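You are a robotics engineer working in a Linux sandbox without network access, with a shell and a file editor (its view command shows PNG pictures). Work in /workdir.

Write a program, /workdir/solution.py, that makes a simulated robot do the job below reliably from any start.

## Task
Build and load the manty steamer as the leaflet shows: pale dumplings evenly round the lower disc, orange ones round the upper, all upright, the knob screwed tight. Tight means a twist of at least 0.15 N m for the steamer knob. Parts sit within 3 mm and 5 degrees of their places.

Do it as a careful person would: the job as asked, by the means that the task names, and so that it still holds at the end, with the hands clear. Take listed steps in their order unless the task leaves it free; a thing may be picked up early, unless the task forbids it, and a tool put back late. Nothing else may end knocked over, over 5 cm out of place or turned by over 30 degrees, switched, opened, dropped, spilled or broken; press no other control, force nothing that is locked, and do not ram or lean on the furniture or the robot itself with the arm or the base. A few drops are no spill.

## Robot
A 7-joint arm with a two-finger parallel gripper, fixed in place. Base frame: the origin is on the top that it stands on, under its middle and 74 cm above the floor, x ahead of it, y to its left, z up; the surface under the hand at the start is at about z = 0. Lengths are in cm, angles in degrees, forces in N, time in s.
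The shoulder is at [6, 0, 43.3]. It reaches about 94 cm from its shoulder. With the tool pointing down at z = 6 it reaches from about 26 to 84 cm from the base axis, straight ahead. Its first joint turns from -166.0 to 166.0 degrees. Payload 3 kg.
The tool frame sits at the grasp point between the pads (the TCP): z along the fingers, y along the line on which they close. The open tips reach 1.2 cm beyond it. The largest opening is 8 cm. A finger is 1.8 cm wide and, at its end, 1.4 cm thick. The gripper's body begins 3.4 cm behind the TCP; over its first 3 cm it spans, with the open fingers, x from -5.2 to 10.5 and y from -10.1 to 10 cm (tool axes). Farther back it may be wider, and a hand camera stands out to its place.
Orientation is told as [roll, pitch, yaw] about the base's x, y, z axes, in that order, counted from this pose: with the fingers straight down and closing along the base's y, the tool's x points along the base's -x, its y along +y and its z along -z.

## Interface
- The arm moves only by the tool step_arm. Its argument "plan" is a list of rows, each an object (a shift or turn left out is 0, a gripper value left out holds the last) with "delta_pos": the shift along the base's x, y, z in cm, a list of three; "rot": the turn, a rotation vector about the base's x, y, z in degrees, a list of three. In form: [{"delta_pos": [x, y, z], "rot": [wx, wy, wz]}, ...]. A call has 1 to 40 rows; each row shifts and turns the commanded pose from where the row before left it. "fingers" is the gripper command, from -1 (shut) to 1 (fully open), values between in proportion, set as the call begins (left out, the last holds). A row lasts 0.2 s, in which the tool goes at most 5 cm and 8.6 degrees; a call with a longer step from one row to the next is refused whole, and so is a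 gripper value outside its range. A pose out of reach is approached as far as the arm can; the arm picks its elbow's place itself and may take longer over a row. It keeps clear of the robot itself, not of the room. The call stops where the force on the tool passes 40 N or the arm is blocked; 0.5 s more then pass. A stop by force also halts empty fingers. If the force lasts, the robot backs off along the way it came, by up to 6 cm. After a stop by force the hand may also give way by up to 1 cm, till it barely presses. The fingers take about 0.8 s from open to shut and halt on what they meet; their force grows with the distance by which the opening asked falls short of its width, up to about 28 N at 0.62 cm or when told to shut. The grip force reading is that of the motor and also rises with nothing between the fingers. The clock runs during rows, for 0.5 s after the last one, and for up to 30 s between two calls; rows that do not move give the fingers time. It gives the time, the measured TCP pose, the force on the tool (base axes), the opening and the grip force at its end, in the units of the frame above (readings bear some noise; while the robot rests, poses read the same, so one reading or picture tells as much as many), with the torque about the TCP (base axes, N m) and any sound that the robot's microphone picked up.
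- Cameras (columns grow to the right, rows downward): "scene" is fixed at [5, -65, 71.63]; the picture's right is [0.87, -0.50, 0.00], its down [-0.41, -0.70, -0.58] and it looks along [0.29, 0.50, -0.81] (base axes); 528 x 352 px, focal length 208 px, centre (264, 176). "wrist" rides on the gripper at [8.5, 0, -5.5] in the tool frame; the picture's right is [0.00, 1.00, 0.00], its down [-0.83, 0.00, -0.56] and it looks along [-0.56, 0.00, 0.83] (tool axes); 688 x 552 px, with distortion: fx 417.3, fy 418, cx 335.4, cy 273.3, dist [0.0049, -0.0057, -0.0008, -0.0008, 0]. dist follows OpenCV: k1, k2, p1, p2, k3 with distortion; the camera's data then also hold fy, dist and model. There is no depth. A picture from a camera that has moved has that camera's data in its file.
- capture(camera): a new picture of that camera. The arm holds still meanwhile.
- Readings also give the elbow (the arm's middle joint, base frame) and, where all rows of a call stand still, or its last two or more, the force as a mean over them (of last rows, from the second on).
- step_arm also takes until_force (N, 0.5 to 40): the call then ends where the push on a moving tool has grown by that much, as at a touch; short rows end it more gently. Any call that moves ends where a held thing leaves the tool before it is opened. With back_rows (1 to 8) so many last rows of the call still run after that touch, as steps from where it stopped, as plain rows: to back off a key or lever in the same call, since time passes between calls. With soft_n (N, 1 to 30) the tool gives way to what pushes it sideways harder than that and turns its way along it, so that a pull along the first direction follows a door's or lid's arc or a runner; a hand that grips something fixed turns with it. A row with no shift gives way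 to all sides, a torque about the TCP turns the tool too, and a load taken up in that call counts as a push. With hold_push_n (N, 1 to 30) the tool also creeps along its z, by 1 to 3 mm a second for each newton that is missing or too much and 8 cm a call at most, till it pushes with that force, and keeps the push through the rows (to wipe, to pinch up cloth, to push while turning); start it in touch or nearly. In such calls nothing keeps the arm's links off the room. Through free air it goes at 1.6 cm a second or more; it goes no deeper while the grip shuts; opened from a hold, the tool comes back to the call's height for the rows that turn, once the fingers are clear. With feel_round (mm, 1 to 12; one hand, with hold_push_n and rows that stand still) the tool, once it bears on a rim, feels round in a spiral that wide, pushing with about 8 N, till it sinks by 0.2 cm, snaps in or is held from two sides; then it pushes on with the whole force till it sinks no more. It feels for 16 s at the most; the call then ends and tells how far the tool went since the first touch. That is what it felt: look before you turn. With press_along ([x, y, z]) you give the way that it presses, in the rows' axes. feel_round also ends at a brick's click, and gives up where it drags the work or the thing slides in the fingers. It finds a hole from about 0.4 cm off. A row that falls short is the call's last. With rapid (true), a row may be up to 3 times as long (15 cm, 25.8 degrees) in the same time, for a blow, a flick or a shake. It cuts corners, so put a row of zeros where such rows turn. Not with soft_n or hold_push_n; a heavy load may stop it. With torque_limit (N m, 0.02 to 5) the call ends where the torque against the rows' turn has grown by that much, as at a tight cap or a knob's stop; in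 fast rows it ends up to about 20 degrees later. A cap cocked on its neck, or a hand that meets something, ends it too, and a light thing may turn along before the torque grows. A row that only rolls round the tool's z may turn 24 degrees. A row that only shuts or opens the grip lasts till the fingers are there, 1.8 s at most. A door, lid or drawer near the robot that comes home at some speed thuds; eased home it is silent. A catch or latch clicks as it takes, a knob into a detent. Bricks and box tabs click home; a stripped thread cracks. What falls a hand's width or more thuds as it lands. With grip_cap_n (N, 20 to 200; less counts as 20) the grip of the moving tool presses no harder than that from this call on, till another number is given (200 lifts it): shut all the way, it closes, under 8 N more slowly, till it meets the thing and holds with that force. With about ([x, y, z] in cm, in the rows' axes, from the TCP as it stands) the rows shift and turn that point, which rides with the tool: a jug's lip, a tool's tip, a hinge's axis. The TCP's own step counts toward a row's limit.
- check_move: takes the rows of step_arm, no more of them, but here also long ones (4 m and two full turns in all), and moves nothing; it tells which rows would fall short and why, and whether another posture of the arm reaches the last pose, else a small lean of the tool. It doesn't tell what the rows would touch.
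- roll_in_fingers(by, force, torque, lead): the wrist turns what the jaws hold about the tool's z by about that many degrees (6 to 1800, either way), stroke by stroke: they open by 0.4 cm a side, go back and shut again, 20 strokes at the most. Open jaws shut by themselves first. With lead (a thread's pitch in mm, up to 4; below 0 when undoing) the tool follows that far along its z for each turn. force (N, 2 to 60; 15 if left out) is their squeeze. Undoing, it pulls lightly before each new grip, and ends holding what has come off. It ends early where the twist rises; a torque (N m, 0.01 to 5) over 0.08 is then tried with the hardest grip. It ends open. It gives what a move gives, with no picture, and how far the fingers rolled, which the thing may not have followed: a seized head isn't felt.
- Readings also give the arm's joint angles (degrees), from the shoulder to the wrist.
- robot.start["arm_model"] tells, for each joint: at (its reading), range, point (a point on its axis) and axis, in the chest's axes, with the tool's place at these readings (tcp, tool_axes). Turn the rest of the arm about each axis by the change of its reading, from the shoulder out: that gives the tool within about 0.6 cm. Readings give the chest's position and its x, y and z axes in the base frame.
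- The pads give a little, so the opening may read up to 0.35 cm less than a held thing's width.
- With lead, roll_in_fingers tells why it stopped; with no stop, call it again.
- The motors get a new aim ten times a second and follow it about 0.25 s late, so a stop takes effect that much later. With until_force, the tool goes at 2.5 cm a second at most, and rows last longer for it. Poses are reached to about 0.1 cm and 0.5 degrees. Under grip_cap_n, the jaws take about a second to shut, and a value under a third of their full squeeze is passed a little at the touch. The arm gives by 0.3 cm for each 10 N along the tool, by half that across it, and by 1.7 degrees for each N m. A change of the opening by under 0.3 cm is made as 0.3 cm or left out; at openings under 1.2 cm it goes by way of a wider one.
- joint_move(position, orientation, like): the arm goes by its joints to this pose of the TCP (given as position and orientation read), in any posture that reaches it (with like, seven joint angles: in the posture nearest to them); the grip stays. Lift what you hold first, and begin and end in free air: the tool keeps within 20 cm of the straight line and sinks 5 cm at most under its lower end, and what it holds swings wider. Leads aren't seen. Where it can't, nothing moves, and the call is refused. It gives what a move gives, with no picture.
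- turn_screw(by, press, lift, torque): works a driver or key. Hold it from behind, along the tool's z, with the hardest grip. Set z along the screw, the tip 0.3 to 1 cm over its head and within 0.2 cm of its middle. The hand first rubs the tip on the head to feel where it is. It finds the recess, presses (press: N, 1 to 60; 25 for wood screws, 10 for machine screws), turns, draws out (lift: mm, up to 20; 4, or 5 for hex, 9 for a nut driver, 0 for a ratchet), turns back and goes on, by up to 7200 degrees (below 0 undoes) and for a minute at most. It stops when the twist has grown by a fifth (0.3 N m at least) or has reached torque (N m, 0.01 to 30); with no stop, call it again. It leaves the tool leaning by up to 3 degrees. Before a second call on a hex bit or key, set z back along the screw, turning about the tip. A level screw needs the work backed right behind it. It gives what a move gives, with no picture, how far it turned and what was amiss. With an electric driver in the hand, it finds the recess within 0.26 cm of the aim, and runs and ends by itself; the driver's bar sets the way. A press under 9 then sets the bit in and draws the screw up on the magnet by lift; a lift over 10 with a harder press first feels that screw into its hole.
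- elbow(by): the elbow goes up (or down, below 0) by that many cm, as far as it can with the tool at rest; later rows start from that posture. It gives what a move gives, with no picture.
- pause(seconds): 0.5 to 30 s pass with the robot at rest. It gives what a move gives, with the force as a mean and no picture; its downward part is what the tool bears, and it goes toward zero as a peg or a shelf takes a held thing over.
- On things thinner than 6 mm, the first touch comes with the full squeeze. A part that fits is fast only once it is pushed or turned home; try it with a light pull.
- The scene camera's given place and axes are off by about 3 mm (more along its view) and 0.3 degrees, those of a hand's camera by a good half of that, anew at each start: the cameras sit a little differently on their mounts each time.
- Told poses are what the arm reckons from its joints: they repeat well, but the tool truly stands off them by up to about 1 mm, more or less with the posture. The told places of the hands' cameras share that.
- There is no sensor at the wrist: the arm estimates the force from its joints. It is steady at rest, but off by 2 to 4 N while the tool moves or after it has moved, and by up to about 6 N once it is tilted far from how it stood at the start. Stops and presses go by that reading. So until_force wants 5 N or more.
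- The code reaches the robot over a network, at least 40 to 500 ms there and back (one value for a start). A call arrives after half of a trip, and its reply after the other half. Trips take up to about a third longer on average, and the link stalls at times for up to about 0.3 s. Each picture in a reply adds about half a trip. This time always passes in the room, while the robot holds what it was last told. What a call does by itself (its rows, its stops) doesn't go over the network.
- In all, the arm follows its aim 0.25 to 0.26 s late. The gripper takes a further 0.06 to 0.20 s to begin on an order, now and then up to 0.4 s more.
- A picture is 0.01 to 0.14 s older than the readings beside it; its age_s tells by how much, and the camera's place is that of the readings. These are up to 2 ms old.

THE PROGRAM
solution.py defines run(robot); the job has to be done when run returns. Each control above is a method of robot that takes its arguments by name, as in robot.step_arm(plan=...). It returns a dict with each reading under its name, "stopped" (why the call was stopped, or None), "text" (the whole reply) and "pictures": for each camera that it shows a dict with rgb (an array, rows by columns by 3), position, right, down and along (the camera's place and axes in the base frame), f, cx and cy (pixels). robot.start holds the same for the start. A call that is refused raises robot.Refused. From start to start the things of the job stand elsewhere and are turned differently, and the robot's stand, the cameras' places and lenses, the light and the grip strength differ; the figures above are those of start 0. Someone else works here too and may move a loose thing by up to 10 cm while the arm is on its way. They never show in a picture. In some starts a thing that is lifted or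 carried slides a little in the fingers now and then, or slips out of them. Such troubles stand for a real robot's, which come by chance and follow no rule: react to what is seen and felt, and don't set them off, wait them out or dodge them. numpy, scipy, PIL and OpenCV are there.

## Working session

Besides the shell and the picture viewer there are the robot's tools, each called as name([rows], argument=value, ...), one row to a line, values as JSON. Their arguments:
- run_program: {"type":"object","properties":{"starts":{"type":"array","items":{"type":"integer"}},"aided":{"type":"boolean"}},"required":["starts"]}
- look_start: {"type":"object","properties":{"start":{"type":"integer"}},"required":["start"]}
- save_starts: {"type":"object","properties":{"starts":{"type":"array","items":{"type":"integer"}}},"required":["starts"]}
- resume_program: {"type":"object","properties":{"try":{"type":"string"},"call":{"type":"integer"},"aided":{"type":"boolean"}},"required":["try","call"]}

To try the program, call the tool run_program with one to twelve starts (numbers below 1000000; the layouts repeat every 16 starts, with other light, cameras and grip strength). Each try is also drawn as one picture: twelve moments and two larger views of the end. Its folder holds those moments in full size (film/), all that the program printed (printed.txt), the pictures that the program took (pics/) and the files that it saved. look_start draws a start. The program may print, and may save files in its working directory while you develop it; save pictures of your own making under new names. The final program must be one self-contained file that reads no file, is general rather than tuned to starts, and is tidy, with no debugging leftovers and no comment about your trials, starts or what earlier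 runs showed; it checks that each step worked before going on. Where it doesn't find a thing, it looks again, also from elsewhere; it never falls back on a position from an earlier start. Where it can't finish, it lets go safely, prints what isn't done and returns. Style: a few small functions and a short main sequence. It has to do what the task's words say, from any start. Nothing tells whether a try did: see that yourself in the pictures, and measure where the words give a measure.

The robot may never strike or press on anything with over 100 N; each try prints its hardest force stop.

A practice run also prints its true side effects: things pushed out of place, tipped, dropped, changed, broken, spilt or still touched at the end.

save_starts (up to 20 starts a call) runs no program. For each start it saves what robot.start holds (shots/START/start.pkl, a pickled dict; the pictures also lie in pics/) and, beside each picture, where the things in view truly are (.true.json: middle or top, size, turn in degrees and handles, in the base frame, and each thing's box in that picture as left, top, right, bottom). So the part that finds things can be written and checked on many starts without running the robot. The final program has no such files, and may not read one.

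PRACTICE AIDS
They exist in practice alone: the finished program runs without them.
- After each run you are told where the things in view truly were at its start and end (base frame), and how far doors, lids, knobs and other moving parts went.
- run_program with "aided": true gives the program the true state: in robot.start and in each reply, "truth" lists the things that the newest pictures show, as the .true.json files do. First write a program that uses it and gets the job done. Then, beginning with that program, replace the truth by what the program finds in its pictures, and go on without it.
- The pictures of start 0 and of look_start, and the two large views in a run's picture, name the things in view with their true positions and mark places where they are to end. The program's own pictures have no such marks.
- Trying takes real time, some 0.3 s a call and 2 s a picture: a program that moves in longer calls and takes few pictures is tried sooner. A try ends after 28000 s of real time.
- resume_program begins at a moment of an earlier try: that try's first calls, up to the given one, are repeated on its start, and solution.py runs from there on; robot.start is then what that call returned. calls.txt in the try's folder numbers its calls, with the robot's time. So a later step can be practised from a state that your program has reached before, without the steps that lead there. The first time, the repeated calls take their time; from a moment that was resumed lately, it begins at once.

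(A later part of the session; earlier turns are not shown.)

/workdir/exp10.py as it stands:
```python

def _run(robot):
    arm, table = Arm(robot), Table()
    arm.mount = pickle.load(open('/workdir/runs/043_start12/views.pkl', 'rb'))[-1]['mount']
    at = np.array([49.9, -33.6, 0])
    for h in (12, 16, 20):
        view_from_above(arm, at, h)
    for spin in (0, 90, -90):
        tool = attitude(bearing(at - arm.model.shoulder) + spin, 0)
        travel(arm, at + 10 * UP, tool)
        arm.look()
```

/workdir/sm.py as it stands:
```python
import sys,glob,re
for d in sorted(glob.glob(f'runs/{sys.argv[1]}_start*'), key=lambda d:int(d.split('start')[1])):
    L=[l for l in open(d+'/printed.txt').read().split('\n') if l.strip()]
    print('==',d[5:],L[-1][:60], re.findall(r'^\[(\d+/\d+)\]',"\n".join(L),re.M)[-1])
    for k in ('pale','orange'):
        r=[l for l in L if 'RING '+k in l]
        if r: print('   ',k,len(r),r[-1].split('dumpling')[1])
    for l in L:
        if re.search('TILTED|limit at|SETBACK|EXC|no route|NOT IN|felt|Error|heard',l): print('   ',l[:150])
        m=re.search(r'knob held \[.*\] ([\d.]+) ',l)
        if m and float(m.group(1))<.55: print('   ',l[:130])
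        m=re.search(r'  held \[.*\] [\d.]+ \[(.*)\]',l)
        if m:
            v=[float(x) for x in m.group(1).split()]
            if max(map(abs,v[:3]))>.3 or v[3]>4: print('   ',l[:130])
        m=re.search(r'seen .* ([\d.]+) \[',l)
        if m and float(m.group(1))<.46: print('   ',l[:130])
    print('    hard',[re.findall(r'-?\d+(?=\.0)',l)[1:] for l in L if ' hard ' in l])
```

run_program(starts=[218,430,770,996,544,883,657], aided=true)

```text
start 218: the program ran to its end; ended at 1738 s after 1003 calls; force stops 0; side effects: none; picture: runs/053_start218/film.png
truly, at the start (base frame, cm): steamer stand middle [36.2, 11.6, 7.4], turned -117.0 degrees; steamer disc middle [41.5, 39.9, 2.8], turned -82.0 degrees; meat dumpling middle [14.2, 50.2, 3.1], turned -88.0 degrees; meat dumpling middle [14.3, 41.6, 3.1], turned -38.0 degrees; meat dumpling middle [15.0, 33.0, 3.1], turned 12.0 degrees; meat dumpling middle [21.4, 46.2, 3.1], turned 62.0 degrees; meat dumpling middle [21.7, 37.5, 3.1], turned 112.0 degrees; steamer disc middle [46.5, -13.7, 2.8], turned -86.0 degrees; pumpkin dumpling middle [21.0, -8.7, 2.8], turned -102.0 degrees; pumpkin dumpling middle [19.0, -17.1, 2.8], turned -52.0 degrees; pumpkin dumpling middle [17.5, -25.6, 2.8], turned -2.0 degrees; pumpkin dumpling middle [27.1, -14.4, 2.8], turned 48.0 degrees; pumpkin dumpling middle [25.2, -22.9, 2.8], turned 98.0 degrees; steamer knob middle [17.7, 9.5, 1.9], turned -119.0 degrees; meat dumpling board middle [17.9, 41.8, 0.6], turned -88.0 degrees
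truly, at the end (base frame, cm): steamer disc middle [35.8, 11.7, 5.0], turned -141.0 degrees; meat dumpling middle [30.8, 15.4, 4.4], turned -124.0 degrees; meat dumpling middle [37.8, 17.7, 4.4], turned 166.0 degrees; steamer disc middle [35.8, 11.8, 10.6], turned -78.0 degrees; pumpkin dumpling middle [42.0, 11.8, 9.7], turned -85.0 degrees; pumpkin dumpling middle [37.7, 6.0, 9.7], turned -44.0 degrees; pumpkin dumpling middle [30.8, 8.2, 9.7], turned -91.0 degrees; pumpkin dumpling middle [37.7, 17.7, 9.7], turned 102.0 degrees; pumpkin dumpling middle [30.8, 15.5, 9.7], turned 92.0 degrees; steamer knob middle [35.8, 11.7, 15.2], turned -41.0 degrees; steamer leaflet middle [69.2, 13.0, 13.3], turned -90.0 degrees

start 430: the program ran to its end; ended at 2173 s after 1292 calls; force stops 0; side effects: none; picture: runs/053_start430/film.png
truly, at the start (base frame, cm): steamer stand middle [51.0, 25.1, 7.4], turned -18.0 degrees; steamer disc middle [21.5, 33.5, 2.8], turned -18.0 degrees; meat dumpling middle [16.6, 8.2, 3.1], turned -5.0 degrees; meat dumpling middle [25.1, 7.3, 3.1], turned 45.0 degrees; meat dumpling middle [33.8, 6.9, 3.1], turned 95.0 degrees; meat dumpling middle [21.4, 14.9, 3.1], turned 145.0 degrees; meat dumpling middle [30.1, 14.1, 3.1], turned -165.0 degrees; steamer disc middle [80.2, 34.6, 2.8], turned -5.0 degrees; pumpkin dumpling middle [72.3, 6.8, 2.8], turned 12.0 degrees; pumpkin dumpling middle [80.8, 8.3, 2.8], turned 62.0 degrees; pumpkin dumpling middle [89.2, 10.3, 2.8], turned 112.0 degrees; pumpkin dumpling middle [75.1, 14.6, 2.8], turned 162.0 degrees; pumpkin dumpling middle [83.6, 16.2, 2.8], turned -148.0 degrees; steamer knob middle [60.9, 8.6, 1.9], turned -15.0 degrees; meat dumpling board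 middle [25.4, 10.9, 0.6], turned -5.0 degrees
truly, at the end (base frame, cm): steamer disc middle [50.8, 25.1, 5.0], turned -66.0 degrees; meat dumpling middle [44.6, 26.1, 4.4], turned -40.0 degrees; steamer disc middle [50.8, 25.1, 10.6], turned 34.0 degrees; pumpkin dumpling middle [56.3, 27.9, 9.7], turned 11.0 degrees; pumpkin dumpling middle [55.1, 20.7, 9.7], turned 117.0 degrees; pumpkin dumpling middle [47.9, 19.6, 9.7], turned 177.0 degrees; pumpkin dumpling middle [49.9, 31.2, 9.7], turned 9.0 degrees; pumpkin dumpling middle [44.7, 26.1, 9.7], turned -110.0 degrees; steamer knob middle [50.8, 25.0, 15.2], turned -29.0 degrees; steamer leaflet middle [52.6, 58.3, 13.3], turned 2.0 degrees; meat dumpling board middle [25.4, 10.9, 0.6], turned -5.0 degrees; pumpkin dumpling board middle [80.0, 11.8, 0.6], turned 12.0 degrees

start 770: the program ran to its end; ended at 2384 s after 1259 calls; force stops 0; side effects: none; picture: runs/053_start770/film.png
truly, at the start (base frame, cm): steamer stand middle [52.9, 26.9, 7.4], turned 31.0 degrees; steamer disc middle [24.0, 28.4, 2.8], turned 19.0 degrees; meat dumpling middle [18.1, -0.1, 3.1], turned -2.0 degrees; meat dumpling middle [26.7, -0.6, 3.1], turned 48.0 degrees; meat dumpling middle [35.4, -0.7, 3.1], turned 98.0 degrees; meat dumpling middle [22.7, 6.8, 3.1], turned 148.0 degrees; meat dumpling middle [31.4, 6.4, 3.1], turned -162.0 degrees; steamer disc middle [77.0, 37.2, 2.8], turned 2.0 degrees; pumpkin dumpling middle [73.8, 3.0, 2.8], turned 21.0 degrees; pumpkin dumpling middle [81.9, 5.9, 2.8], turned 71.0 degrees; pumpkin dumpling middle [89.9, 9.2, 2.8], turned 121.0 degrees; pumpkin dumpling middle [75.3, 11.2, 2.8], turned 171.0 degrees; pumpkin dumpling middle [83.5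, 14.2, 2.8], turned -139.0 degrees; steamer knob middle [48.5, 7.3, 1.9], turned -30.0 degrees; pumpkin dumpling board middle [80.6, 9.2, 0.6], turned 21.0 degrees; meat dumpling board middle [26.9, 3.0, 0.6], turned -2.0 degrees
truly, at the end (base frame, cm): steamer disc middle [52.8, 27.0, 5.0], turned -34.0 degrees; meat dumpling middle [47.1, 29.3, 4.4], turned -83.0 degrees; steamer disc middle [52.8, 27.0, 10.6], turned -21.0 degrees; pumpkin dumpling middle [58.9, 28.7, 9.7], turned -25.0 degrees; pumpkin dumpling middle [53.2, 33.3, 9.7], turned 85.0 degrees; pumpkin dumpling middle [49.1, 22.4, 9.7], turned -179.0 degrees; pumpkin dumpling middle [56.3, 22.0, 9.7], turned -166.0 degrees; pumpkin dumpling middle [47.1, 29.2, 9.7], turned -110.0 degrees; steamer knob middle [52.8, 27.0, 15.2], turned -57.0 degrees; steamer leaflet middle [52.0, 59.2, 13.3], turned 0.0 degrees

start 996: the program ran to its end; ended at 1904 s after 1125 calls; force stops 0; side effects: none; picture: runs/053_start996/film.png
truly, at the start (base frame, cm): steamer stand middle [48.1, 21.7, 7.4], turned -2.0 degrees; steamer disc middle [26.6, 35.2, 2.8], turned 7.0 degrees; meat dumpling middle [23.0, -0.2, 3.1], turned -5.0 degrees; meat dumpling middle [31.5, -1.1, 3.1], turned 45.0 degrees; meat dumpling middle [40.2, -1.5, 3.1], turned 95.0 degrees; meat dumpling middle [27.8, 6.6, 3.1], turned 145.0 degrees; meat dumpling middle [36.5, 5.7, 3.1], turned -165.0 degrees; steamer disc middle [78.9, 36.9, 2.8], turned -4.0 degrees; pumpkin dumpling middle [68.8, 9.6, 2.8], turned -16.0 degrees; pumpkin dumpling middle [77.0, 7.0, 2.8], turned 34.0 degrees; pumpkin dumpling middle [85.4, 4.8, 2.8], turned 84.0 degrees; pumpkin dumpling middle [74.9, 15.2, 2.8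], turned 134.0 degrees; pumpkin dumpling middle [83.3, 12.7, 2.8], turned -176.0 degrees; steamer knob middle [54.0, 6.1, 1.9], turned -30.0 degrees; meat dumpling board middle [31.8, 2.5, 0.6], turned -5.0 degrees; pumpkin dumpling board middle [78.0, 10.4, 0.6], turned -16.0 degrees
truly, at the end (base frame, cm): steamer stand middle [48.1, 21.7, 7.4], turned -2.0 degrees; steamer disc middle [48.0, 21.7, 5.0], turned -30.0 degrees; meat dumpling middle [29.0, 0.5, 3.1], turned -159.0 degrees; meat dumpling middle [52.5, 17.3, 4.4], turned 15.0 degrees; meat dumpling middle [45.3, 16.3, 4.4], turned 13.0 degrees; meat dumpling middle [47.0, 27.7, 4.4], turned -155.0 degrees; meat dumpling middle [42.0, 22.6, 4.4], turned -120.0 degrees; steamer disc middle [78.9, 36.9, 2.8], turned -4.0 degrees; pumpkin dumpling middle [68.8, 9.6, 2.8], turned -16.0 degrees; pumpkin dumpling middle [77.0, 7.0, 2.8], turned 34.0 degrees; pumpkin dumpling middle [85.4, 4.8, 2.8], turned 84.0 degrees; pumpkin dumpling middle [74.9, 15.2, 2.8], turned 134.0 degrees; pumpkin dumpling middle [83.3, 12.7, 2.8], turned -176.0 degrees; steamer knob middle [54.0, 6.1, 1.9], turned -30.0 degrees; meat dumpling board middle [31.8, 2.5, 0.6], turned -5.0 degrees

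start 544: the program ran to its end; ended at 1752 s after 1025 calls; force stops 0; side effects: none; picture: runs/053_start544/film.png
truly, at the start (base frame, cm): steamer stand middle [52.9, -18.7, 7.4], turned -27.0 degrees; steamer disc middle [38.3, 6.9, 2.8], turned -72.0 degrees; meat dumpling middle [17.0, -15.6, 3.1], turned -44.0 degrees; meat dumpling middle [23.1, -21.7, 3.1], turned 6.0 degrees; meat dumpling middle [29.6, -27.4, 3.1], turned 56.0 degrees; meat dumpling middle [25.0, -13.4, 3.1], turned 106.0 degrees; meat dumpling middle [31.2, -19.5, 3.1], turned 156.0 degrees; steamer disc middle [79.9, -31.0, 2.8], turned -45.0 degrees; pumpkin dumpling middle [56.1, -44.0, 2.8], turned -34.0 degrees; pumpkin dumpling middle [63.1, -49.0, 2.8], turned 16.0 degrees; pumpkin dumpling middle [70.5, -53.6, 2.8], turned 66.0 degrees; pumpkin dumpling middle [63.7, -40.5, 2.8], turned 116.0 degrees; pumpkin dumpling middle [70.8, -45.5, 2.8], turned 166.0 degrees; steamer knob middle [41.6, -31.3, 1.9], turned -28.0 degrees; meat dumpling board middle [25.6, -19.1, 0.6], turned -44.0 degrees
truly, at the end (base frame, cm): steamer disc middle [52.8, -18.3, 5.0], turned -136.0 degrees; meat dumpling middle [50.5, -24.1, 4.4], turned -56.0 degrees; steamer disc middle [52.9, -18.3, 10.6], turned -26.0 degrees; pumpkin dumpling middle [57.6, -22.3, 9.7], turned -67.0 degrees; pumpkin dumpling middle [50.5, -24.1, 9.7], turned 58.0 degrees; pumpkin dumpling middle [46.7, -17.9, 9.7], turned 96.0 degrees; pumpkin dumpling middle [58.1, -14.9, 9.7], turned -164.0 degrees; pumpkin dumpling middle [51.2, -12.3, 9.7], turned 178.0 degrees; steamer knob middle [52.8, -18.3, 15.2], turned -61.0 degrees; steamer leaflet middle [81.9, -0.2, 13.3], turned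 -47.0 degrees; meat dumpling board middle [25.6, -19.1, 0.6], turned -44.0 degrees; pumpkin dumpling board middle [65.2, -46.0, 0.6], turned -34.0 degrees

start 883: the program ran to its end; ended at 1858 s after 1103 calls; force stops 0; side effects: none; picture: runs/053_start883/film.png
truly, at the start (base frame, cm): steamer stand middle [53.9, 24.1, 7.4], turned -28.0 degrees; steamer disc middle [22.9, 33.1, 2.8], turned -2.0 degrees; meat dumpling middle [18.6, 9.1, 3.1], turned -9.0 degrees; meat dumpling middle [27.0, 7.6, 3.1], turned 41.0 degrees; meat dumpling middle [35.7, 6.6, 3.1], turned 91.0 degrees; meat dumpling middle [23.9, 15.5, 3.1], turned 141.0 degrees; meat dumpling middle [32.5, 14.1, 3.1], turned -169.0 degrees; steamer disc middle [81.9, 35.5, 2.8], turned 14.0 degrees; pumpkin dumpling middle [71.1, 9.3, 2.8], turned -16.0 degrees; pumpkin dumpling middle [79.3, 6.8, 2.8], turned 34.0 degrees; pumpkin dumpling middle [87.7, 4.7, 2.8], turned 84.0 degrees; pumpkin dumpling middle [77.1, 15.0, 2.8], turned 134.0 degrees; pumpkin dumpling middle [85.5, 12.5, 2.8], turned -176.0 degrees; steamer knob middle [58.1, 8.3, 1.9], turned -9.0 degrees; meat dumpling board middle [27.6, 11.2, 0.6], turned -9.0 degrees; pumpkin dumpling board middle [80.3, 10.3, 0.6], turned -16.0 degrees
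truly, at the end (base frame, cm): steamer disc middle [54.2, 24.1, 5.0], turned -52.0 degrees; steamer disc middle [54.2, 24.1, 10.6], turned -36.0 degrees; pumpkin dumpling middle [60.0, 26.3, 9.7], turned 3.0 degrees; pumpkin dumpling middle [53.9, 30.2, 9.7], turned -61.0 degrees; pumpkin dumpling middle [48.3, 25.7, 9.7], turned 63.0 degrees; pumpkin dumpling middle [58.1, 19.2, 9.7], turned -173.0 degrees; pumpkin dumpling middle [50.8, 18.9, 9.7], turned -91.0 degrees; steamer knob middle [54.2, 24.1, 15.2], turned -35.0 degrees; steamer leaflet middle [44.7, 56.9, 13.3], turned 6.0 degrees; meat dumpling board middle [27.6, 11.2, 0.6], turned -9.0 degrees; pumpkin dumpling board middle [80.3, 10.3, 0.6], turned -16.0 degrees

start 657: the program ran to its end; ended at 2602 s after 1361 calls; force stops 0; side effects: none; picture: runs/053_start657/film.png
truly, at the start (base frame, cm): steamer stand middle [55.0, -16.1, 7.4], turned -41.0 degrees; steamer disc middle [39.9, 3.8, 2.8], turned -38.0 degrees; meat dumpling middle [17.4, -14.9, 3.1], turned -38.0 degrees; meat dumpling middle [24.1, -20.3, 3.1], turned 12.0 degrees; meat dumpling middle [31.2, -25.4, 3.1], turned 62.0 degrees; meat dumpling middle [25.2, -11.9, 3.1], turned 112.0 degrees; meat dumpling middle [32.0, -17.4, 3.1], turned 162.0 degrees; steamer disc middle [80.9, -32.0, 2.8], turned -44.0 degrees; pumpkin dumpling middle [57.4, -41.3, 2.8], turned -72.0 degrees; pumpkin dumpling middle [59.9, -49.6, 2.8], turned -22.0 degrees; pumpkin dumpling middle [62.9, -57.7, 2.8], turned 28.0 degrees; pumpkin dumpling middle [65.5, -43.2, 2.8], turned 78.0 degrees; pumpkin dumpling middle [68.1, -51.5, 2.8], turned 128.0 degrees; steamer knob middle [48.7, -31.7, 1.9], turned -42.0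 degrees; meat dumpling board middle [26.3, -17.5, 0.6], turned -38.0 degrees; pumpkin dumpling board middle [63.3, -48.5, 0.6], turned -72.0 degrees
truly, at the end (base frame, cm): steamer disc middle [54.9, -16.0, 5.0], turned -75.0 degrees; meat dumpling middle [54.8, -22.0, 4.4], turned -13.0 degrees; meat dumpling middle [49.1, -17.9, 4.4], turned -13.0 degrees; steamer disc middle [54.9, -16.0, 10.6], turned -22.0 degrees; pumpkin dumpling middle [60.9, -18.0, 9.7], turned -32.0 degrees; pumpkin dumpling middle [58.5, -11.0, 9.7], turned -112.0 degrees; pumpkin dumpling middle [49.0, -17.9, 9.7], turned 43.0 degrees; pumpkin dumpling middle [54.8, -22.1, 9.7], turned 23.0 degrees; pumpkin dumpling middle [51.2, -10.9, 9.7], turned 141.0 degrees; steamer knob middle [54.9, -16.0, 15.2], turned -57.0 degrees; steamer leaflet middle [72.9, 7.9, 13.3], turned -49.0 degrees; meat dumpling board middle [26.3, -17.5, 0.6], turned -38.0 degrees
```

```bash
cd /workdir && cp final_a.py solution.py && python sm.py 053; grep -h "JAW EVENT" runs/053*/printed.txt | cut -c1-150; cat runs/053_*/printed.txt | grep -c "  jaw "
```

```text
== 053_start218 The steamer is built and loaded, and its knob is tight. 999/84
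    pale 6  [0.03 0.06 0.12 0.03 0.07] [0.05, 0.09, 0.1, 0.03, 0.12]
    orange 10  [0.03 0.03 0.16 0.02 0.05] [0.05, 0.05, 0.12, 0.09, 0.11]
    [110/25] no route pale dumpling [21.47 46.39  1.2 ] [32.91  6.38  2.55]
    [157/28] no route pale dumpling [21.47 46.39  1.2 ] [32.89  6.38  2.55]
    [204/31] no route pale dumpling [21.47 46.39  1.2 ] [32.9   6.38  2.55]
    [456/53]   seen orange dumpling 0.399 [30.2  13.29  8.15] err [ 0.2  -0.01  0.05] [  0. 113.]
    [641/64] no route orange dumpling [21.03 -8.66  1.2 ] [41.97 13.91  8.15]
    hard [['-64', '-25'], ['-78', '-41']]
== 053_start430 The steamer is built and loaded, and its knob is tight. 1288/181
    pale 11  [0.06 0.13 0.12 0.08 0.14] [0.12, 0.16, 0.13, 0.13, 0.22]
    orange 9  [0.11 0.12 0.07 0.12 0.03] [0.15, 0.09, 0.03, 0.11, 0.14]
    [127/26] NOT IN REACH pale dumpling [30.03 14.36  1.2 ] [44.78 25.95  2.55] t-10 h-52>-8 l8 c18 0.0
    [196/30] SETBACK the fingers began to press
    [253/45] SETBACK the fingers began to press
    [366/63] SETBACK the pale dumpling didn't come along
    [455/80] no route pale dumpling [16.37  8.24  1.2 ] [56.33 28.26  2.55]
    [484/81] SETBACK the pale dumpling didn't come along
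    [599/100]       > step_arm stopped in row 8: the held thing left the tool; the commanded pose is now the measured one ['heard: thud'] [79.36, 34.57, 2
    [600/100] SETBACK stopped in row 8: the held thing left the tool; the commanded pose is now the measured one
    [808/131] SETBACK the fingers began to press
    [918/149] SETBACK the orange dumpling didn't come along
    [1156/176]    felt 0.18 F [-0.1, 1.2, -0.1] M [-0.43, 0.24, 0.2] w 3.71 g 28.9 [ 21  22   6 133  -6  24  25]
    hard [['37', '-20'], ['34', '-29']]
== 053_start544 The steamer is built and loaded, and its knob is tight. 1021/96
    pale 6  [0.08 0.12 0.07 0.03 0.1 ] [0.14, 0.21, 0.04, 0.13, 0.14]
    orange 11  [0.14 0.05 0.14 0.06 0.04] [0.03, 0.04, 0.05, 0.11, 0.1]
    [524/55] SETBACK the fingers began to press
    hard [['-13', '-47'], ['-25', '-61']]
== 053_start657 The steamer is built and loaded, and its knob is tight. 1357/210
    pale 13  [0.05 0.08 0.09 0.04 0.12] [0.06, 0.13, 0.11, 0.1, 0.21]
    orange 10  [0.09 0.06 0.13 0.08 0.06] [0.12, 0.08, 0.12, 0.11, 0.02]
    [149/27] SETBACK the fingers began to press
    [241/45]   seen pale dumpling 0.248 [ 22.9  -21.16   1.2 ] err [-9.   -0.16  0.  ] [0. 9.]
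    [241/45] SETBACK the pale dumpling is not where it was
    [296/60] SETBACK the fingers began to press
    [378/77] no route pale dumpling [ 25.09 -11.72   1.2 ] [ 58.53 -11.13   2.55]
    [381/77] NOT IN REACH pale dumpling [ 17.25 -14.77   1.2 ] [ 60.74 -18.08   2.55] t-20 h142>172 l8 c39 0.0
    [400/78] SETBACK the fingers began to press
    [435/92] no route pale dumpling [ 25.07 -11.74   1.2 ] [ 58.53 -11.12   2.55]
    [438/92] NOT IN REACH pale dumpling [ 17.16 -14.8    1.2 ] [ 60.74 -18.06   2.55] t-20 h142>172 l8 c46 0.0
    [457/93] SETBACK the fingers began to press
    [543/110] NOT IN REACH pale dumpling [ 17.07 -14.81   1.2 ] [ 60.75 -18.08   2.55] t-20 h142>165 l8 c43 0.0
    [559/111] SETBACK the fingers began to press
    [614/126] SETBACK the fingers began to press
    [803/154] SETBACK the fingers began to press
    [1016/179]      held [ 0.07 -0.12  0.  ] 0.5 [  0.09   0.11  -0.33   0.   139.  ]
    [1049/181] SETBACK the fingers began to press
    hard [['-22', '-57'], ['-22', '-57']]
== 053_start770 The steamer is built and loaded, and its knob is tight. 1255/165
    pale 14  [0.05 0.12 0.09 0.12 0.05] [0.04, 0.08, 0.12, 0.18, 0.07]
    orange 6  [0.16 0.11 0.1  0.17 0.12] [0.18, 0.16, 0.08, 0.21, 0.13]
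    [103/24] SETBACK the fingers began to press
    [169/39] SETBACK the arm fell short
    [251/54] SETBACK the arm fell short
    [418/75] SETBACK the fingers began to press
    [649/101] no route pale dumpling [18.   -0.05  1.2 ] [58.28 30.1   2.55]
    [657/102]   seen pale dumpling 0.007 [18.09  0.9   1.2 ] err [-5.41  0.6   0.  ] [ 0. -5.]
    [657/102] SETBACK the pale dumpling is not where it was
    [712/117] SETBACK the fingers began to press
    hard [['-11', '-46'], ['-21', '-57']]
== 053_start883 The steamer is built and loaded, and its knob is tight. 1099/147
    pale 7  [0.09 0.15 0.04 0.09 0.05] [0.15, 0.16, 0.12, 0.1, 0.06]
    orange 11  [0.15 0.07 0.03 0.09 0.13] [0.09, 0.1, 0.07, 0.05, 0.02]
    [243/33] SETBACK the fingers began to press
    [434/61] SETBACK the fingers began to press
    [488/76] SETBACK the fingers began to press
    [591/94] SETBACK the fingers began to press
    [646/109] SETBACK the fingers began to press
    hard [['-30', '-25'], ['-36', '-35']]
== 053_start996 Not done: pale dumplings, upper disc, orange dumplings, knob 1123/321
    pale 24  [22.12  0.13  0.08  0.02  0.13] [0.12, 0.13, 0.1, 0.16]
    [87/24]   seen pale dumpling 0.2 [38.33 -0.93  1.2 ] err [ 0.83 -0.83  0.  ] [ 0. 95.]
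    [87/24] SETBACK the pale dumpling is not where it was
    [341/51] SETBACK the pale dumpling didn't come along
    [356/52] TILTED meat dumpling [29.0, 0.5, 3.1] 180
    [392/66]   seen pale dumpling 0.264 [27.67 -0.69  1.2 ] err [-1.33 -1.19  0.  ] [ 180. -159.]
    [392/66] SETBACK the pale dumpling is not where it was
    [435/81]   seen pale dumpling 0.388 [27.39  0.5   1.2 ] err [-1.61  0.    0.  ] [ 180. -159.]
    [435/81] SETBACK the pale dumpling is not where it was
    [478/96]   seen pale dumpling 0.371 [28.86  0.    1.2 ] err [-0.14 -0.5   0.  ] [ 180. -159.]
    [478/96] SETBACK the pale dumpling is not where it was
    [521/111]   seen pale dumpling 0.31 [27.52 -0.42  1.2 ] err [-1.48 -0.92  0.  ] [ 180. -159.]
    [521/111] SETBACK the pale dumpling is not where it was
    [564/126]   seen pale dumpling 0.34 [28.89  0.75  1.2 ] err [-0.11  0.25  0.  ] [ 180. -159.]
    [564/126] SETBACK the pale dumpling is not where it was
    [607/141]   seen pale dumpling 0.319 [28.79  0.12  1.2 ] err [-0.21 -0.38  0.  ] [ 180. -159.]
    [607/141] SETBACK the pale dumpling is not where it was
    [650/156]   seen pale dumpling 0.418 [27.12  0.28  1.2 ] err [-1.88 -0.22  0.  ] [ 180. -159.]
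    [650/156] SETBACK the pale dumpling is not where it was
    [693/171]   seen pale dumpling 0.375 [28.83 -0.03  1.2 ] err [-0.17 -0.53  0.  ] [ 180. -159.]
    [693/171] SETBACK the pale dumpling is not where it was
    [736/186]   seen pale dumpling 0.31 [27.71 -0.3   1.2 ] err [-1.29 -0.8   0.  ] [ 180. -159.]
    [736/186] SETBACK the pale dumpling is not where it was
    [779/201]   seen pale dumpling 0.398 [27.58  1.71  1.2 ] err [-1.42  1.21  0.  ] [ 180. -159.]
    [779/201] SETBACK the pale dumpling is not where it was
    [822/216]   seen pale dumpling 0.314 [28.77  0.05  1.2 ] err [-0.23 -0.45  0.  ] [ 180. -159.]
    [822/216] SETBACK the pale dumpling is not where it was
    [865/231]   seen pale dumpling 0.319 [27.49  0.09  1.2 ] err [-1.51 -0.41  0.  ] [ 180. -159.]
    [865/231] SETBACK the pale dumpling is not where it was
    [908/246]   seen pale dumpling 0.355 [28.97 -0.11  1.2 ] err [-0.03 -0.61  0.  ] [ 180. -159.]
    [908/246] SETBACK the pale dumpling is not where it was
    [951/261]   seen pale dumpling 0.31 [28.76  0.18  1.2 ] err [-0.24 -0.32  0.  ] [ 180. -159.]
    [951/261] SETBACK the pale dumpling is not where it was
    [994/276]   seen pale dumpling 0.367 [27.29  0.62  1.2 ] err [-1.71  0.12  0.  ] [ 180. -159.]
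    [994/276] SETBACK the pale dumpling is not where it was
    [1037/291]   seen pale dumpling 0.353 [28.88  0.    1.2 ] err [-0.12 -0.5   0.  ] [ 180. -159.]
    [1037/291] SETBACK the pale dumpling is not where it was
    [1080/306]   seen pale dumpling 0.29 [27.74 -0.71  1.2 ] err [-1.26 -1.21  0.  ] [ 180. -159.]
    [1080/306] SETBACK the pale dumpling is not where it was
    [1123/321]   seen pale dumpling 0.4 [27.87  2.    1.2 ] err [-1.13  1.5   0.  ] [ 180. -159.]
    [1123/321] SETBACK the pale dumpling is not where it was
    hard []
[196/30]      JAW EVENT 5.29 (5.0, 0.1) (5.0, 0.5) (4.14, 8.6)
[253/45]      JAW EVENT 5.29 (5.0, 0.4) (5.0, 0.4) (4.18, 9.4)
[808/131]      JAW EVENT 5.36 (5.08, 0.4) (5.08, 0.2) (4.9, 0.3) (4.21, 8.4)
[524/55]      JAW EVENT 5.34 (5.07, 1.3) (5.07, 0.6) (4.41, 1.0)
[149/27]      JAW EVENT 5.31 (5.02, 0.2) (5.02, 0.4) (4.22, 9.0)
[296/60]      JAW EVENT 5.28 (5.02, 0.4) (5.02, 0.2) (4.16, 7.6)
[400/78]      JAW EVENT 5.34 (5.06, 0.9) (5.06, 0.3) (4.29, 9.4)
[457/93]      JAW EVENT 5.34 (5.06, 0.1) (5.06, 0.6) (4.32, 9.6)
[559/111]      JAW EVENT 5.31 (5.02, 1.0) (5.02, 0.2) (4.22, 9.0)
[614/126]      JAW EVENT 5.28 (4.99, 0.0) (4.99, 0.1) (4.19, 8.9)
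[803/154]      JAW EVENT 5.38 (5.09, 1.0) (5.09, 0.8) (4.26, 0.5)
[1049/181]      JAW EVENT 5.31 (5.06, 0.7) (5.06, 1.0) (4.26, 8.5)
[103/24]      JAW EVENT 5.38 (5.09, 0.1) (5.09, 0.0) (4.2, 8.2)
[418/75]      JAW EVENT 5.3 (5.02, 0.2) (5.02, 0.1) (4.56, 2.4)
[712/117]      JAW EVENT 5.38 (5.09, 0.3) (5.09, 0.4) (4.25, 8.4)
[243/33]      JAW EVENT 5.3 (5.02, 0.6) (5.0, 0.3) (4.18, 9.4)
[434/61]      JAW EVENT 5.3 (5.02, 0.6) (5.02, 1.1) (4.46, 15.9)
[488/76]      JAW EVENT 5.3 (5.02, 0.5) (5.02, 0.4) (4.62, 3.4)
[591/94]      JAW EVENT 5.3 (5.02, 0.1) (5.02, 0.2) (4.4, 1.6)
[646/109]      JAW EVENT 5.3 (5.02, 0.9) (5.02, 0.2) (4.16, 8.0)
84
```

```bash
cd /workdir && ls -t | head -80 | tr '\n' ' '; echo; ls runs | cut -d_ -f1 | uniq -c | awk '{printf "%s:%s ",$2,$1}'; echo; for f in exp[0-9].py exp10.py; do echo "--- $f"; head -c 900 $f; done 2>/dev/null | cut -c1-170 | head -170
```

```text
solution.py runs mont.py final_a.py mk.sh src_051 dry_a.txt dry2.py exp13.py src_049 st.py exp12.py t55.py t54.py t53.py dry.py o2.txt o1.txt t52.py t51.py t50.py exp11.py t49.py ed.py src_044 t48.py t47.py exp10.py src t46.py sm.py t45.py t44.py t33.py t43.py t42.py t41.py src_038 t40.py exp8.py exp9.py t32.py t31.py t30.py exp7.py exp6.py exp5.py t29.py lg.sh d1.txt d2.txt t28.py src_022 t27.py t26.py probe_rows.pkl t25.py exp4.py exp2.py exp3.py exp1.py t24.py t23.py t22.py t21.py t20.py t15.py t18.py t19.py t17.py v t16.py t14.py t13.py rv.py t12.py exp0.py t11.py t10.py t9.py 
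002:1 003:1 004:1 005:1 006:1 007:6 008:1 009:1 010:1 011:1 012:1 013:2 014:1 015:1 016:1 017:1 018:2 019:1 020:1 021:1 022:4 023:4 024:2 025:3 026:2 027:4 028:1 029:1 030:1 031:1 032:1 033:1 034:1 035:1 036:8 037:3 038:6 039:1 040:1 041:1 042:12 043:12 044:1 045:4 046:6 047:12 048:8 049:12 050:1 051:1 052:12 053:7 
--- exp0.py
def setup(robot):
    arm, table = Arm(robot), Table()
    survey(arm, table); table.stack = table.all(STAND); calibrate(arm, table)
    return arm, table
def straddle(arm, table, thing):
    kind = thing.kind
    route = plan_route(arm.model, table, thing, thing.at + [.1, 0, 0], (-20, -10, 0, 10, 20, 30, 40), 5)
    if route is None: return None
    tool = route.take
    arm.fingers(6.2)
    travel(arm, grip_point(kind, thing.at, tool) - HOVER * tool[:, 2], tool, route.posture)
    locate(arm.look(), thing); grip = grip_point(kind, thing.at, tool)
    arm.go(grip, tool, speed=1); arm.settle(grip, tool)
    return route
--- exp1.py
def _run(robot):
    arm = Arm(robot)
    g = np.array([56.6, -18.8, 14])
    def st(tag):
        M = arm.reply['moment']; arm.look(); log(tag, arm.reply['stopped'], 'yaw', arm.reply['orientation'][2], 'Mz', M[2], 'g', arm.reply['grasp_force'], 'knob', [(t['na
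    st('begin')
    arm.fingers(0, cap=200); arm.rest(); st('closed')
    for k in range(6):
        arm.note(robot.step_arm(plan=[{'rot': [0, 0, 2 if k < 4 else 12]}, {}, {}])); st('undo')
    for k in range(28):
        arm.note(robot.step_arm(plan=[{'rot': [0, 0, -2.5]}, {}, {}])); st('do')
    arm.open(5.6); st('open')
--- exp2.py
def setup(robot):
    arm, table = Arm(robot), Table()
    views = survey(arm, table); table.map_tall_things(views); calibrate(arm, table)
    return arm, table
def _run(robot):
    arm, table = setup(robot)
    rng = np.random.default_rng(int(arm.tcp[0] * 1000) % 1000)
    def cmd(w, cap=20, plan=[{}]):
        arm.note(robot.r.step_arm(plan=plan, fingers=w / 4 - 1, grip_cap_n=cap)); return (arm.opening, arm.reply['grasp_force'])
    def by(d): return cmd(arm.opening - d)
    def rest():
        arm.note(robot.r.step_arm(plan=[{}])); return (arm.opening, arm.reply['grasp_force'])
    S = {
        'P': lambda: [cmd(5.15), by(0.2)],
        'Q': lambda: [cmd(5.15), by(0.2), rest(), by(0.2)],
        'R': lambda: [cmd(5.3), by(0.22), rest(), by(0.22)],
        'D': lambda: [cmd(5.15), cmd(4.8)],
        'S': lambda: [cmd(5.25), cmd(4.75)],
        'T': lambda: [cmd(5.15), by(0.13)],
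     --- exp3.py
def setup(robot):
    arm, table = Arm(robot), Table()
    views = survey(arm, table); table.map_tall_things(views); calibrate(arm, table)
    return arm, table
def _run(robot):
    arm, table = setup(robot)
    def rd(): return (arm.opening, arm.reply['grasp_force'], arm.reply['contact_force'][2])
    n = 0
    for thing in table.all(PALE) + table.all(ORANGE):
        n += 1
        for tilts in ((0, 20, 37, 51)[n % 4],), (-20, -10, 0, 10, 20, 30, 40):
            route = plan_route(arm.model, table, thing, thing.at + [.1, 0, 0], tilts, 5)
            if route: break
        if route is None: continue
        tool = route.take
        try:
            travel(arm, grip_point(thing, thing.at, tool) - HOVER * tool[:, 2], tool, route.posture)
            for w in (4.75, 4.55):
                arm.open(6.2)
                locate(arm.look(), thing); t0 = truth(thing.kind, thing.at)
         --- exp4.py
def _run(robot):
    arm, table = Arm(robot), Table()
    model = arm.model
    rng = np.random.default_rng(int(arm.tcp[1] * 1000) % 1000)
    thing = Thing(PALE, np.zeros(3)); out = []
    heading, tilt = (a.ravel() for a in np.meshgrid(np.arange(0, 360, 7.5), ALL_TILTS))
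    tools = attitude(heading, tilt)
    while len(out) < 150:
        foot = polar(rng.uniform(15, 30), rng.uniform(-90, 90), 1.2)
        if foot[0] < 15.5 and -15 < foot[1] < 23: continue
        grips = grip_point(thing, foot, tools)
        q, ok = model.posture(grips, tools)
        c = table.clearance(model, q, 6.2)
        good = np.flatnonzero(ok & (c > -1.0) & (c < 5) & (model.margin(q) > 4))
        if not len(good): continue
        for i in rng.choice(good, 3):
            tool, grip = tools[i], grips[i]
            hover = grip - HOVER * tool[:, 2]; high = high_point(model, hover, tool)
            qq = q[--- exp5.py
def _run(robot):
    arm = Arm(robot)
    def st(tag):
        log(tag, arm.tcp, round(wrap(bearing(arm.tool[:, 1]) - 90 - h)), arm.reply['contact_force'], arm.reply['moment'][2], np.round(arm.q), arm.opening, (arm.reply['sto
    def yaws():
        arm.look(); return [(t['name'][8:], t['yaw'], t['centre']) for t in DEV['truth'] if t['name'][8:] in ('knob', 'disc')][1:]
    def mz(n=1):
        r = []
        for _ in range(n):
            arm.note(robot.r.pause(seconds=1)); r.append(arm.reply['moment'][2])
        return r
    grip, h = arm.tcp.copy(), bearing(arm.tcp - arm.model.shoulder)
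    st('start')
    def to(heading, **k):
        now = bearing(arm.tool[:, 1]) - 90
        hs = now + np.linspace(0, 1, 6)[1:] * (wrap(heading - h - 45) - wrap(now - h - 45))
        arm.follow(np.tile(grip, (5, 1)), attitude(hs, 0), **k)
    arm.robot = robot.r
    n = 0
    for --- exp6.py
def _run(robot):
    arm, table = Arm(robot), Table()
    rod = arm.tcp * [1, 1, 0]
    table.things = [Thing(STAND, rod, True), Thing(DISC, rod + SEATS[0] * UP, True), Thing(DISC, rod + SEATS[1] * UP, True), Thing(KNOB, rod + SEATS[2] * UP, True)]
    let_go(arm, KNOB.opening)
    calibrate_saved(arm)
    tighten_knob(arm, table)
def calibrate_saved(arm):
    import glob
    best = None
    for f in glob.glob('/workdir/runs/027_start*/views.pkl'):
        v = pickle.load(open(f, 'rb'))
        for w in v[20:]:
            if np.linalg.norm(w['tcp'] - (arm.tcp - 6 * UP)) < 1.0: best = w['mount']
    log('mount', best)
    if best is not None: arm.mount = best
--- exp7.py
def _run(robot):
    arm, table = Arm(robot), Table()
    views = survey(arm, table); table.make_maps(views); calibrate(arm, table)
    rng = np.random.default_rng(int(arm.tcp[0] * 1000) % 1000)
    def cmd(w, cap=20):
        arm.note(robot.r.step_arm(plan=[{}], fingers=w / 4 - 1, grip_cap_n=cap)); return (arm.opening, arm.reply['grasp_force'])
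    def rest():
        arm.note(robot.r.step_arm(plan=[{}])); return (arm.opening, arm.reply['grasp_force'])
    V = dict(a=(5.22, .21, 20), b=(5.22, .16, 20), c=(5.22, .21, 200), d=(5.33, .21, 20), e=(5.41, .21, 20), f=(5.33, .16, 20))
    for thing in table.all(PALE) + table.all(ORANGE):
        if not 24 < span(thing.at) < 82: continue
        route = next(plan_routes(arm.model, table, thing, thing.at + [.1, 0, 0], (-20, -10, 0, 10, 20, 30, 40), 5), None)
        if route is None: continue
        tool0 = route.tools[0]
        try:
         --- exp8.py
def _run(robot):
    arm = Arm(robot)
    disc = Thing(DISC, arm.tcp * [1, 1, 0]); arm.load = disc
    def st(tag, look=True):
        if look: arm.look()
        t = truth(DISC, arm.tcp)
        log(tag, arm.reply['clock'], arm.tcp, t[:3] - arm.tcp, t[3:], arm.opening, arm.reply['grasp_force'], arm.reply['contact_force'], arm.reply['moment'])
    st('start')
    for _ in range(8):
        arm.follow([arm.tcp + 1.6 * UP], [arm.tool], speed=1.5); st('up')
--- exp9.py
def _run(robot):
    arm = Arm(robot)
    disc = Thing(DISC, np.array([78.64, -27.22, 0])); arm.load = disc
    def st(tag, look=True):
        if look: arm.look()
        t = truth(DISC, arm.tcp)
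        log(tag, arm.reply['clock'], arm.tcp, t[:3] - arm.tcp, t[3:], arm.opening, arm.reply['grasp_force'], arm.reply['contact_force'], arm.reply['moment'])
    st('start')
    arm.fingers(0, cap=200); st('shut', False)
    arm.rest(); st('rest')
    tool = arm.tool
    for p in np.linspace(arm.tcp, arm.tcp - 2.5 * tool[:, 2] + UP, 6)[1:]:
        arm.follow([p], [tool], speed=1.5); st('lift')
    arm.follow([arm.tcp + 3 * UP], [tool], speed=1.5); st('up')
--- exp10.py

def _run(robot):
```

```bash
cd /workdir && grep -hE -B3 -A1 "SETBACK.*(didn't come|slipped)" runs/05[3]*/printed.txt runs/04[479]*/printed.txt | cut -c1-170 | head -70; grep -h -B6 "SETBACK the arm fell" runs/053_start770/printed.txt | cut -c1-220
```

```text
[359/63]      jaw 5.33 (5.04, 0.7) (5.04, 0.3) (4.68, 2.5) (4.86, 0.8)
[366/63]      holds 0.067 4.82
Setback: the pale dumpling didn't come along
[366/63] SETBACK the pale dumpling didn't come along
[372/63]      holds 0.033 4.82
--
[477/81]      jaw 5.36 (5.08, 0.0) (5.08, 0.2) (4.79, 1.2) (4.79, 0.5)
[484/81]      holds 0.067 4.75
Setback: the pale dumpling didn't come along
[484/81] SETBACK the pale dumpling didn't come along
[490/81]      holds 0.067 4.75
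--
[911/149]      jaw 5.33 (5.08, 0.5) (5.08, 0.9) (4.61, 2.9) (4.9, 1.1)
[918/149]      holds 0.05 4.86
Setback: the orange dumpling didn't come along
[918/149] SETBACK the orange dumpling didn't come along
[924/149]      holds 0.067 4.86
--
[334/51]      jaw 5.4 (5.11, 0.1) (5.11, 0.0) (4.82, 0.3) (4.82, 0.8)
[341/51]      holds 0.033 4.82
Setback: the pale dumpling didn't come along
[341/51] SETBACK the pale dumpling didn't come along
[347/51]      holds 0.083 4.82
--
[149/27]      jaw 5.39 (5.08, 0.2) (5.08, 0.2) (4.84, 0.6) (4.84, 1.0)
[156/27]      holds 0.017 4.84
Setback: the pale dumpling didn't come along
[156/27] SETBACK the pale dumpling didn't come along
[162/27]      holds 0.033 4.84
--
[821/86]   seen disc 1.0 [36.26 11.65  7.79] err [-0.04 -0.05 -0.01] [  0. -56.]
[827/87]   seen knob 0.867 [47.94 24.05  0.  ] err [0.04 0.05 0.  ] [ 0. 39.]
Setback: the knob didn't come along
[836/87] SETBACK the knob didn't come along
[846/88]   seen disc 1.0 [36.26 11.62  7.79] err [-0.04 -0.08 -0.01] [  0. -56.]
--
[696/76]      holds 1.633 4.77
[705/76]      holds 0.083 4.7
Setback: the orange dumpling has slipped out of the fingers
[705/76] SETBACK the orange dumpling has slipped out of the fingers
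[711/76]      holds 0.05 4.7
[148/39]       > step_arm None ['out of reach, approached as far as the arm can: row 8 (row 8: joint 3, 7 at its end (1 is at the shoulder); short by 0.4 cm and 1.0 degrees)'] 
[158/39]       > step_arm stopped in row 1: the held thing left the tool; the commanded pose is now the measured one [] [35.65, -0.79, 2.99]
[160/39]      jaw 5.3 (5.02, 0.7) (5.02, 0.5) (4.75, 1.3) (4.75, 0.7)
[167/39]      holds 1.033 4.75
[169/39]       > step_arm None ['out of reach, approached as far as the arm can: row 28 (row 28: joint 3 at its end (1 is at the shoulder); short by 1.1 cm and 1.0 degrees)'] 
Setback: the arm fell short
[169/39] SETBACK the arm fell short
--
[232/54]       > step_arm None ['out of reach, approached as far as the arm can: row 9 (row 9: joint 3, 7 at its end (1 is at the shoulder); short by 0.3 cm and 1.0 degrees)'] 
[240/54]       > step_arm stopped in row 1: the held thing left the tool; the commanded pose is now the measured one [] [35.71, -0.94, 2.96]
[242/54]      jaw 5.28 (4.99, 0.1) (4.99, 0.6) (4.75, 1.3) (4.75, 1.3)
[249/54]      holds 0.967 4.75
[251/54]       > step_arm None ['out of reach, approached as far as the arm can: row 26 (row 26: joint 3 at its end (1 is at the shoulder); short by 0.6 cm and 1.0 degrees)'] 
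Setback: the arm fell short
[251/54] SETBACK the arm fell short
```

```bash
cd /workdir && cat exp2.py exp7.py | cut -c1-220; grep -l "'P': lambda\|V = dict(a=" runs/*/solution.py
```

```text
def setup(robot):
    arm, table = Arm(robot), Table()
    views = survey(arm, table); table.map_tall_things(views); calibrate(arm, table)
    return arm, table
def _run(robot):
    arm, table = setup(robot)
    rng = np.random.default_rng(int(arm.tcp[0] * 1000) % 1000)
    def cmd(w, cap=20, plan=[{}]):
        arm.note(robot.r.step_arm(plan=plan, fingers=w / 4 - 1, grip_cap_n=cap)); return (arm.opening, arm.reply['grasp_force'])
    def by(d): return cmd(arm.opening - d)
    def rest():
        arm.note(robot.r.step_arm(plan=[{}])); return (arm.opening, arm.reply['grasp_force'])
    S = {
        'P': lambda: [cmd(5.15), by(0.2)],
        'Q': lambda: [cmd(5.15), by(0.2), rest(), by(0.2)],
        'R': lambda: [cmd(5.3), by(0.22), rest(), by(0.22)],
        'D': lambda: [cmd(5.15), cmd(4.8)],
        'S': lambda: [cmd(5.25), cmd(4.75)],
        'T': lambda: [cmd(5.15), by(0.13)],
        'U': lambda: [cmd(5.15), by(0.27)],
    }
    for thing in table.all(PALE) + table.all(ORANGE):
        if not 24 < span(thing.at) < 80: continue
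        route = plan_route(arm.model, table, thing, thing.at + [.1, 0, 0], (-20, -10, 0, 10, 20, 30, 40), 5)
        if route is None: continue
        tool = route.take
        arm.open(6.2)
        travel(arm, grip_point(thing, thing.at, tool) - HOVER * tool[:, 2], tool, route.posture)
        need = True
        for k in rng.permutation(list(S)):
            if need:
                arm.move(grip_point(thing, thing.at, tool) - HOVER * tool[:, 2], tool)
                try: locate(arm.look(), thing)
                except Setback: break
                grip = grip_point(thing, thing.at, tool)
                arm.move(grip, tool, speed=1); arm.move(grip, tool)
            r = S[k]()
            for _ in range(3):
                if r[-1][1] > 7 or r[-1][0] < 4.4: break
                r.append(rest())
            need = max(f for _, f in r) > 3.5 or min(w for w, _ in r) < 4.45
            log('TRY', k, thing.kind.name[:4], int(need), *r)
            cmd(6.2); rest()
        arm.move(arm.tcp - HOVER * tool[:, 2], tool)
def _run(robot):
    arm, table = Arm(robot), Table()
    views = survey(arm, table); table.make_maps(views); calibrate(arm, table)
    rng = np.random.default_rng(int(arm.tcp[0] * 1000) % 1000)
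    def cmd(w, cap=20):
        arm.note(robot.r.step_arm(plan=[{}], fingers=w / 4 - 1, grip_cap_n=cap)); return (arm.opening, arm.reply['grasp_force'])
    def rest():
        arm.note(robot.r.step_arm(plan=[{}])); return (arm.opening, arm.reply['grasp_force'])
    V = dict(a=(5.22, .21, 20), b=(5.22, .16, 20), c=(5.22, .21, 200), d=(5.33, .21, 20), e=(5.41, .21, 20), f=(5.33, .16, 20))
    for thing in table.all(PALE) + table.all(ORANGE):
        if not 24 < span(thing.at) < 82: continue
        route = next(plan_routes(arm.model, table, thing, thing.at + [.1, 0, 0], (-20, -10, 0, 10, 20, 30, 40), 5), None)
        if route is None: continue
        tool0 = route.tools[0]
        try:
            arm.open(6.2)
            travel(arm, hover_point(thing, thing.at, tool0), tool0, route.posture)
            need, events = True, 0
            for k in np.concatenate([rng.permutation(list(V)) for _ in range(5)]):
                if need:
                    arm.go(hover_point(thing, thing.at, tool0), tool0)
                    locate(arm.look(), thing)
                tool = turn(rng.uniform(-8, 8) * UP) @ tool0
                grip = grip_point(thing, thing.at, tool) + rng.normal(0, .03, 3)
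                arm.follow([grip], [tool], speed=1.5)
                brim, less, cap = V[k]
                r = [cmd(brim, cap)]
                for _ in range(2):
                    before = arm.opening
                    r.append(cmd(before - less, cap))
                    need = r[-1][1] > 3 or r[-1][0] < before - .42
                    if need: break
                    r.append(rest())
                    need = r[-1][1] > 3 or r[-1][0] < before - .42
                    if need: break
                r.append(cmd(6.2 if need else 5.9))
                log('TRY', k, thing.kind.name[:4], int(need), *r)
                events += need
            arm.go(hover_point(thing, thing.at, tool0), tool0)
            log('EVENTS', thing.kind.name, thing.at, events)
        except Setback as e:
            log('SETBACK', e); arm.open(6.2); arm.move(arm.tcp - 7 * arm.tool[:, 2])
runs/025_start10/solution.py
runs/025_start2/solution.py
runs/025_start7/solution.py
runs/037_start4/solution.py
runs/037_start5/solution.py
runs/037_start7/solution.py
```

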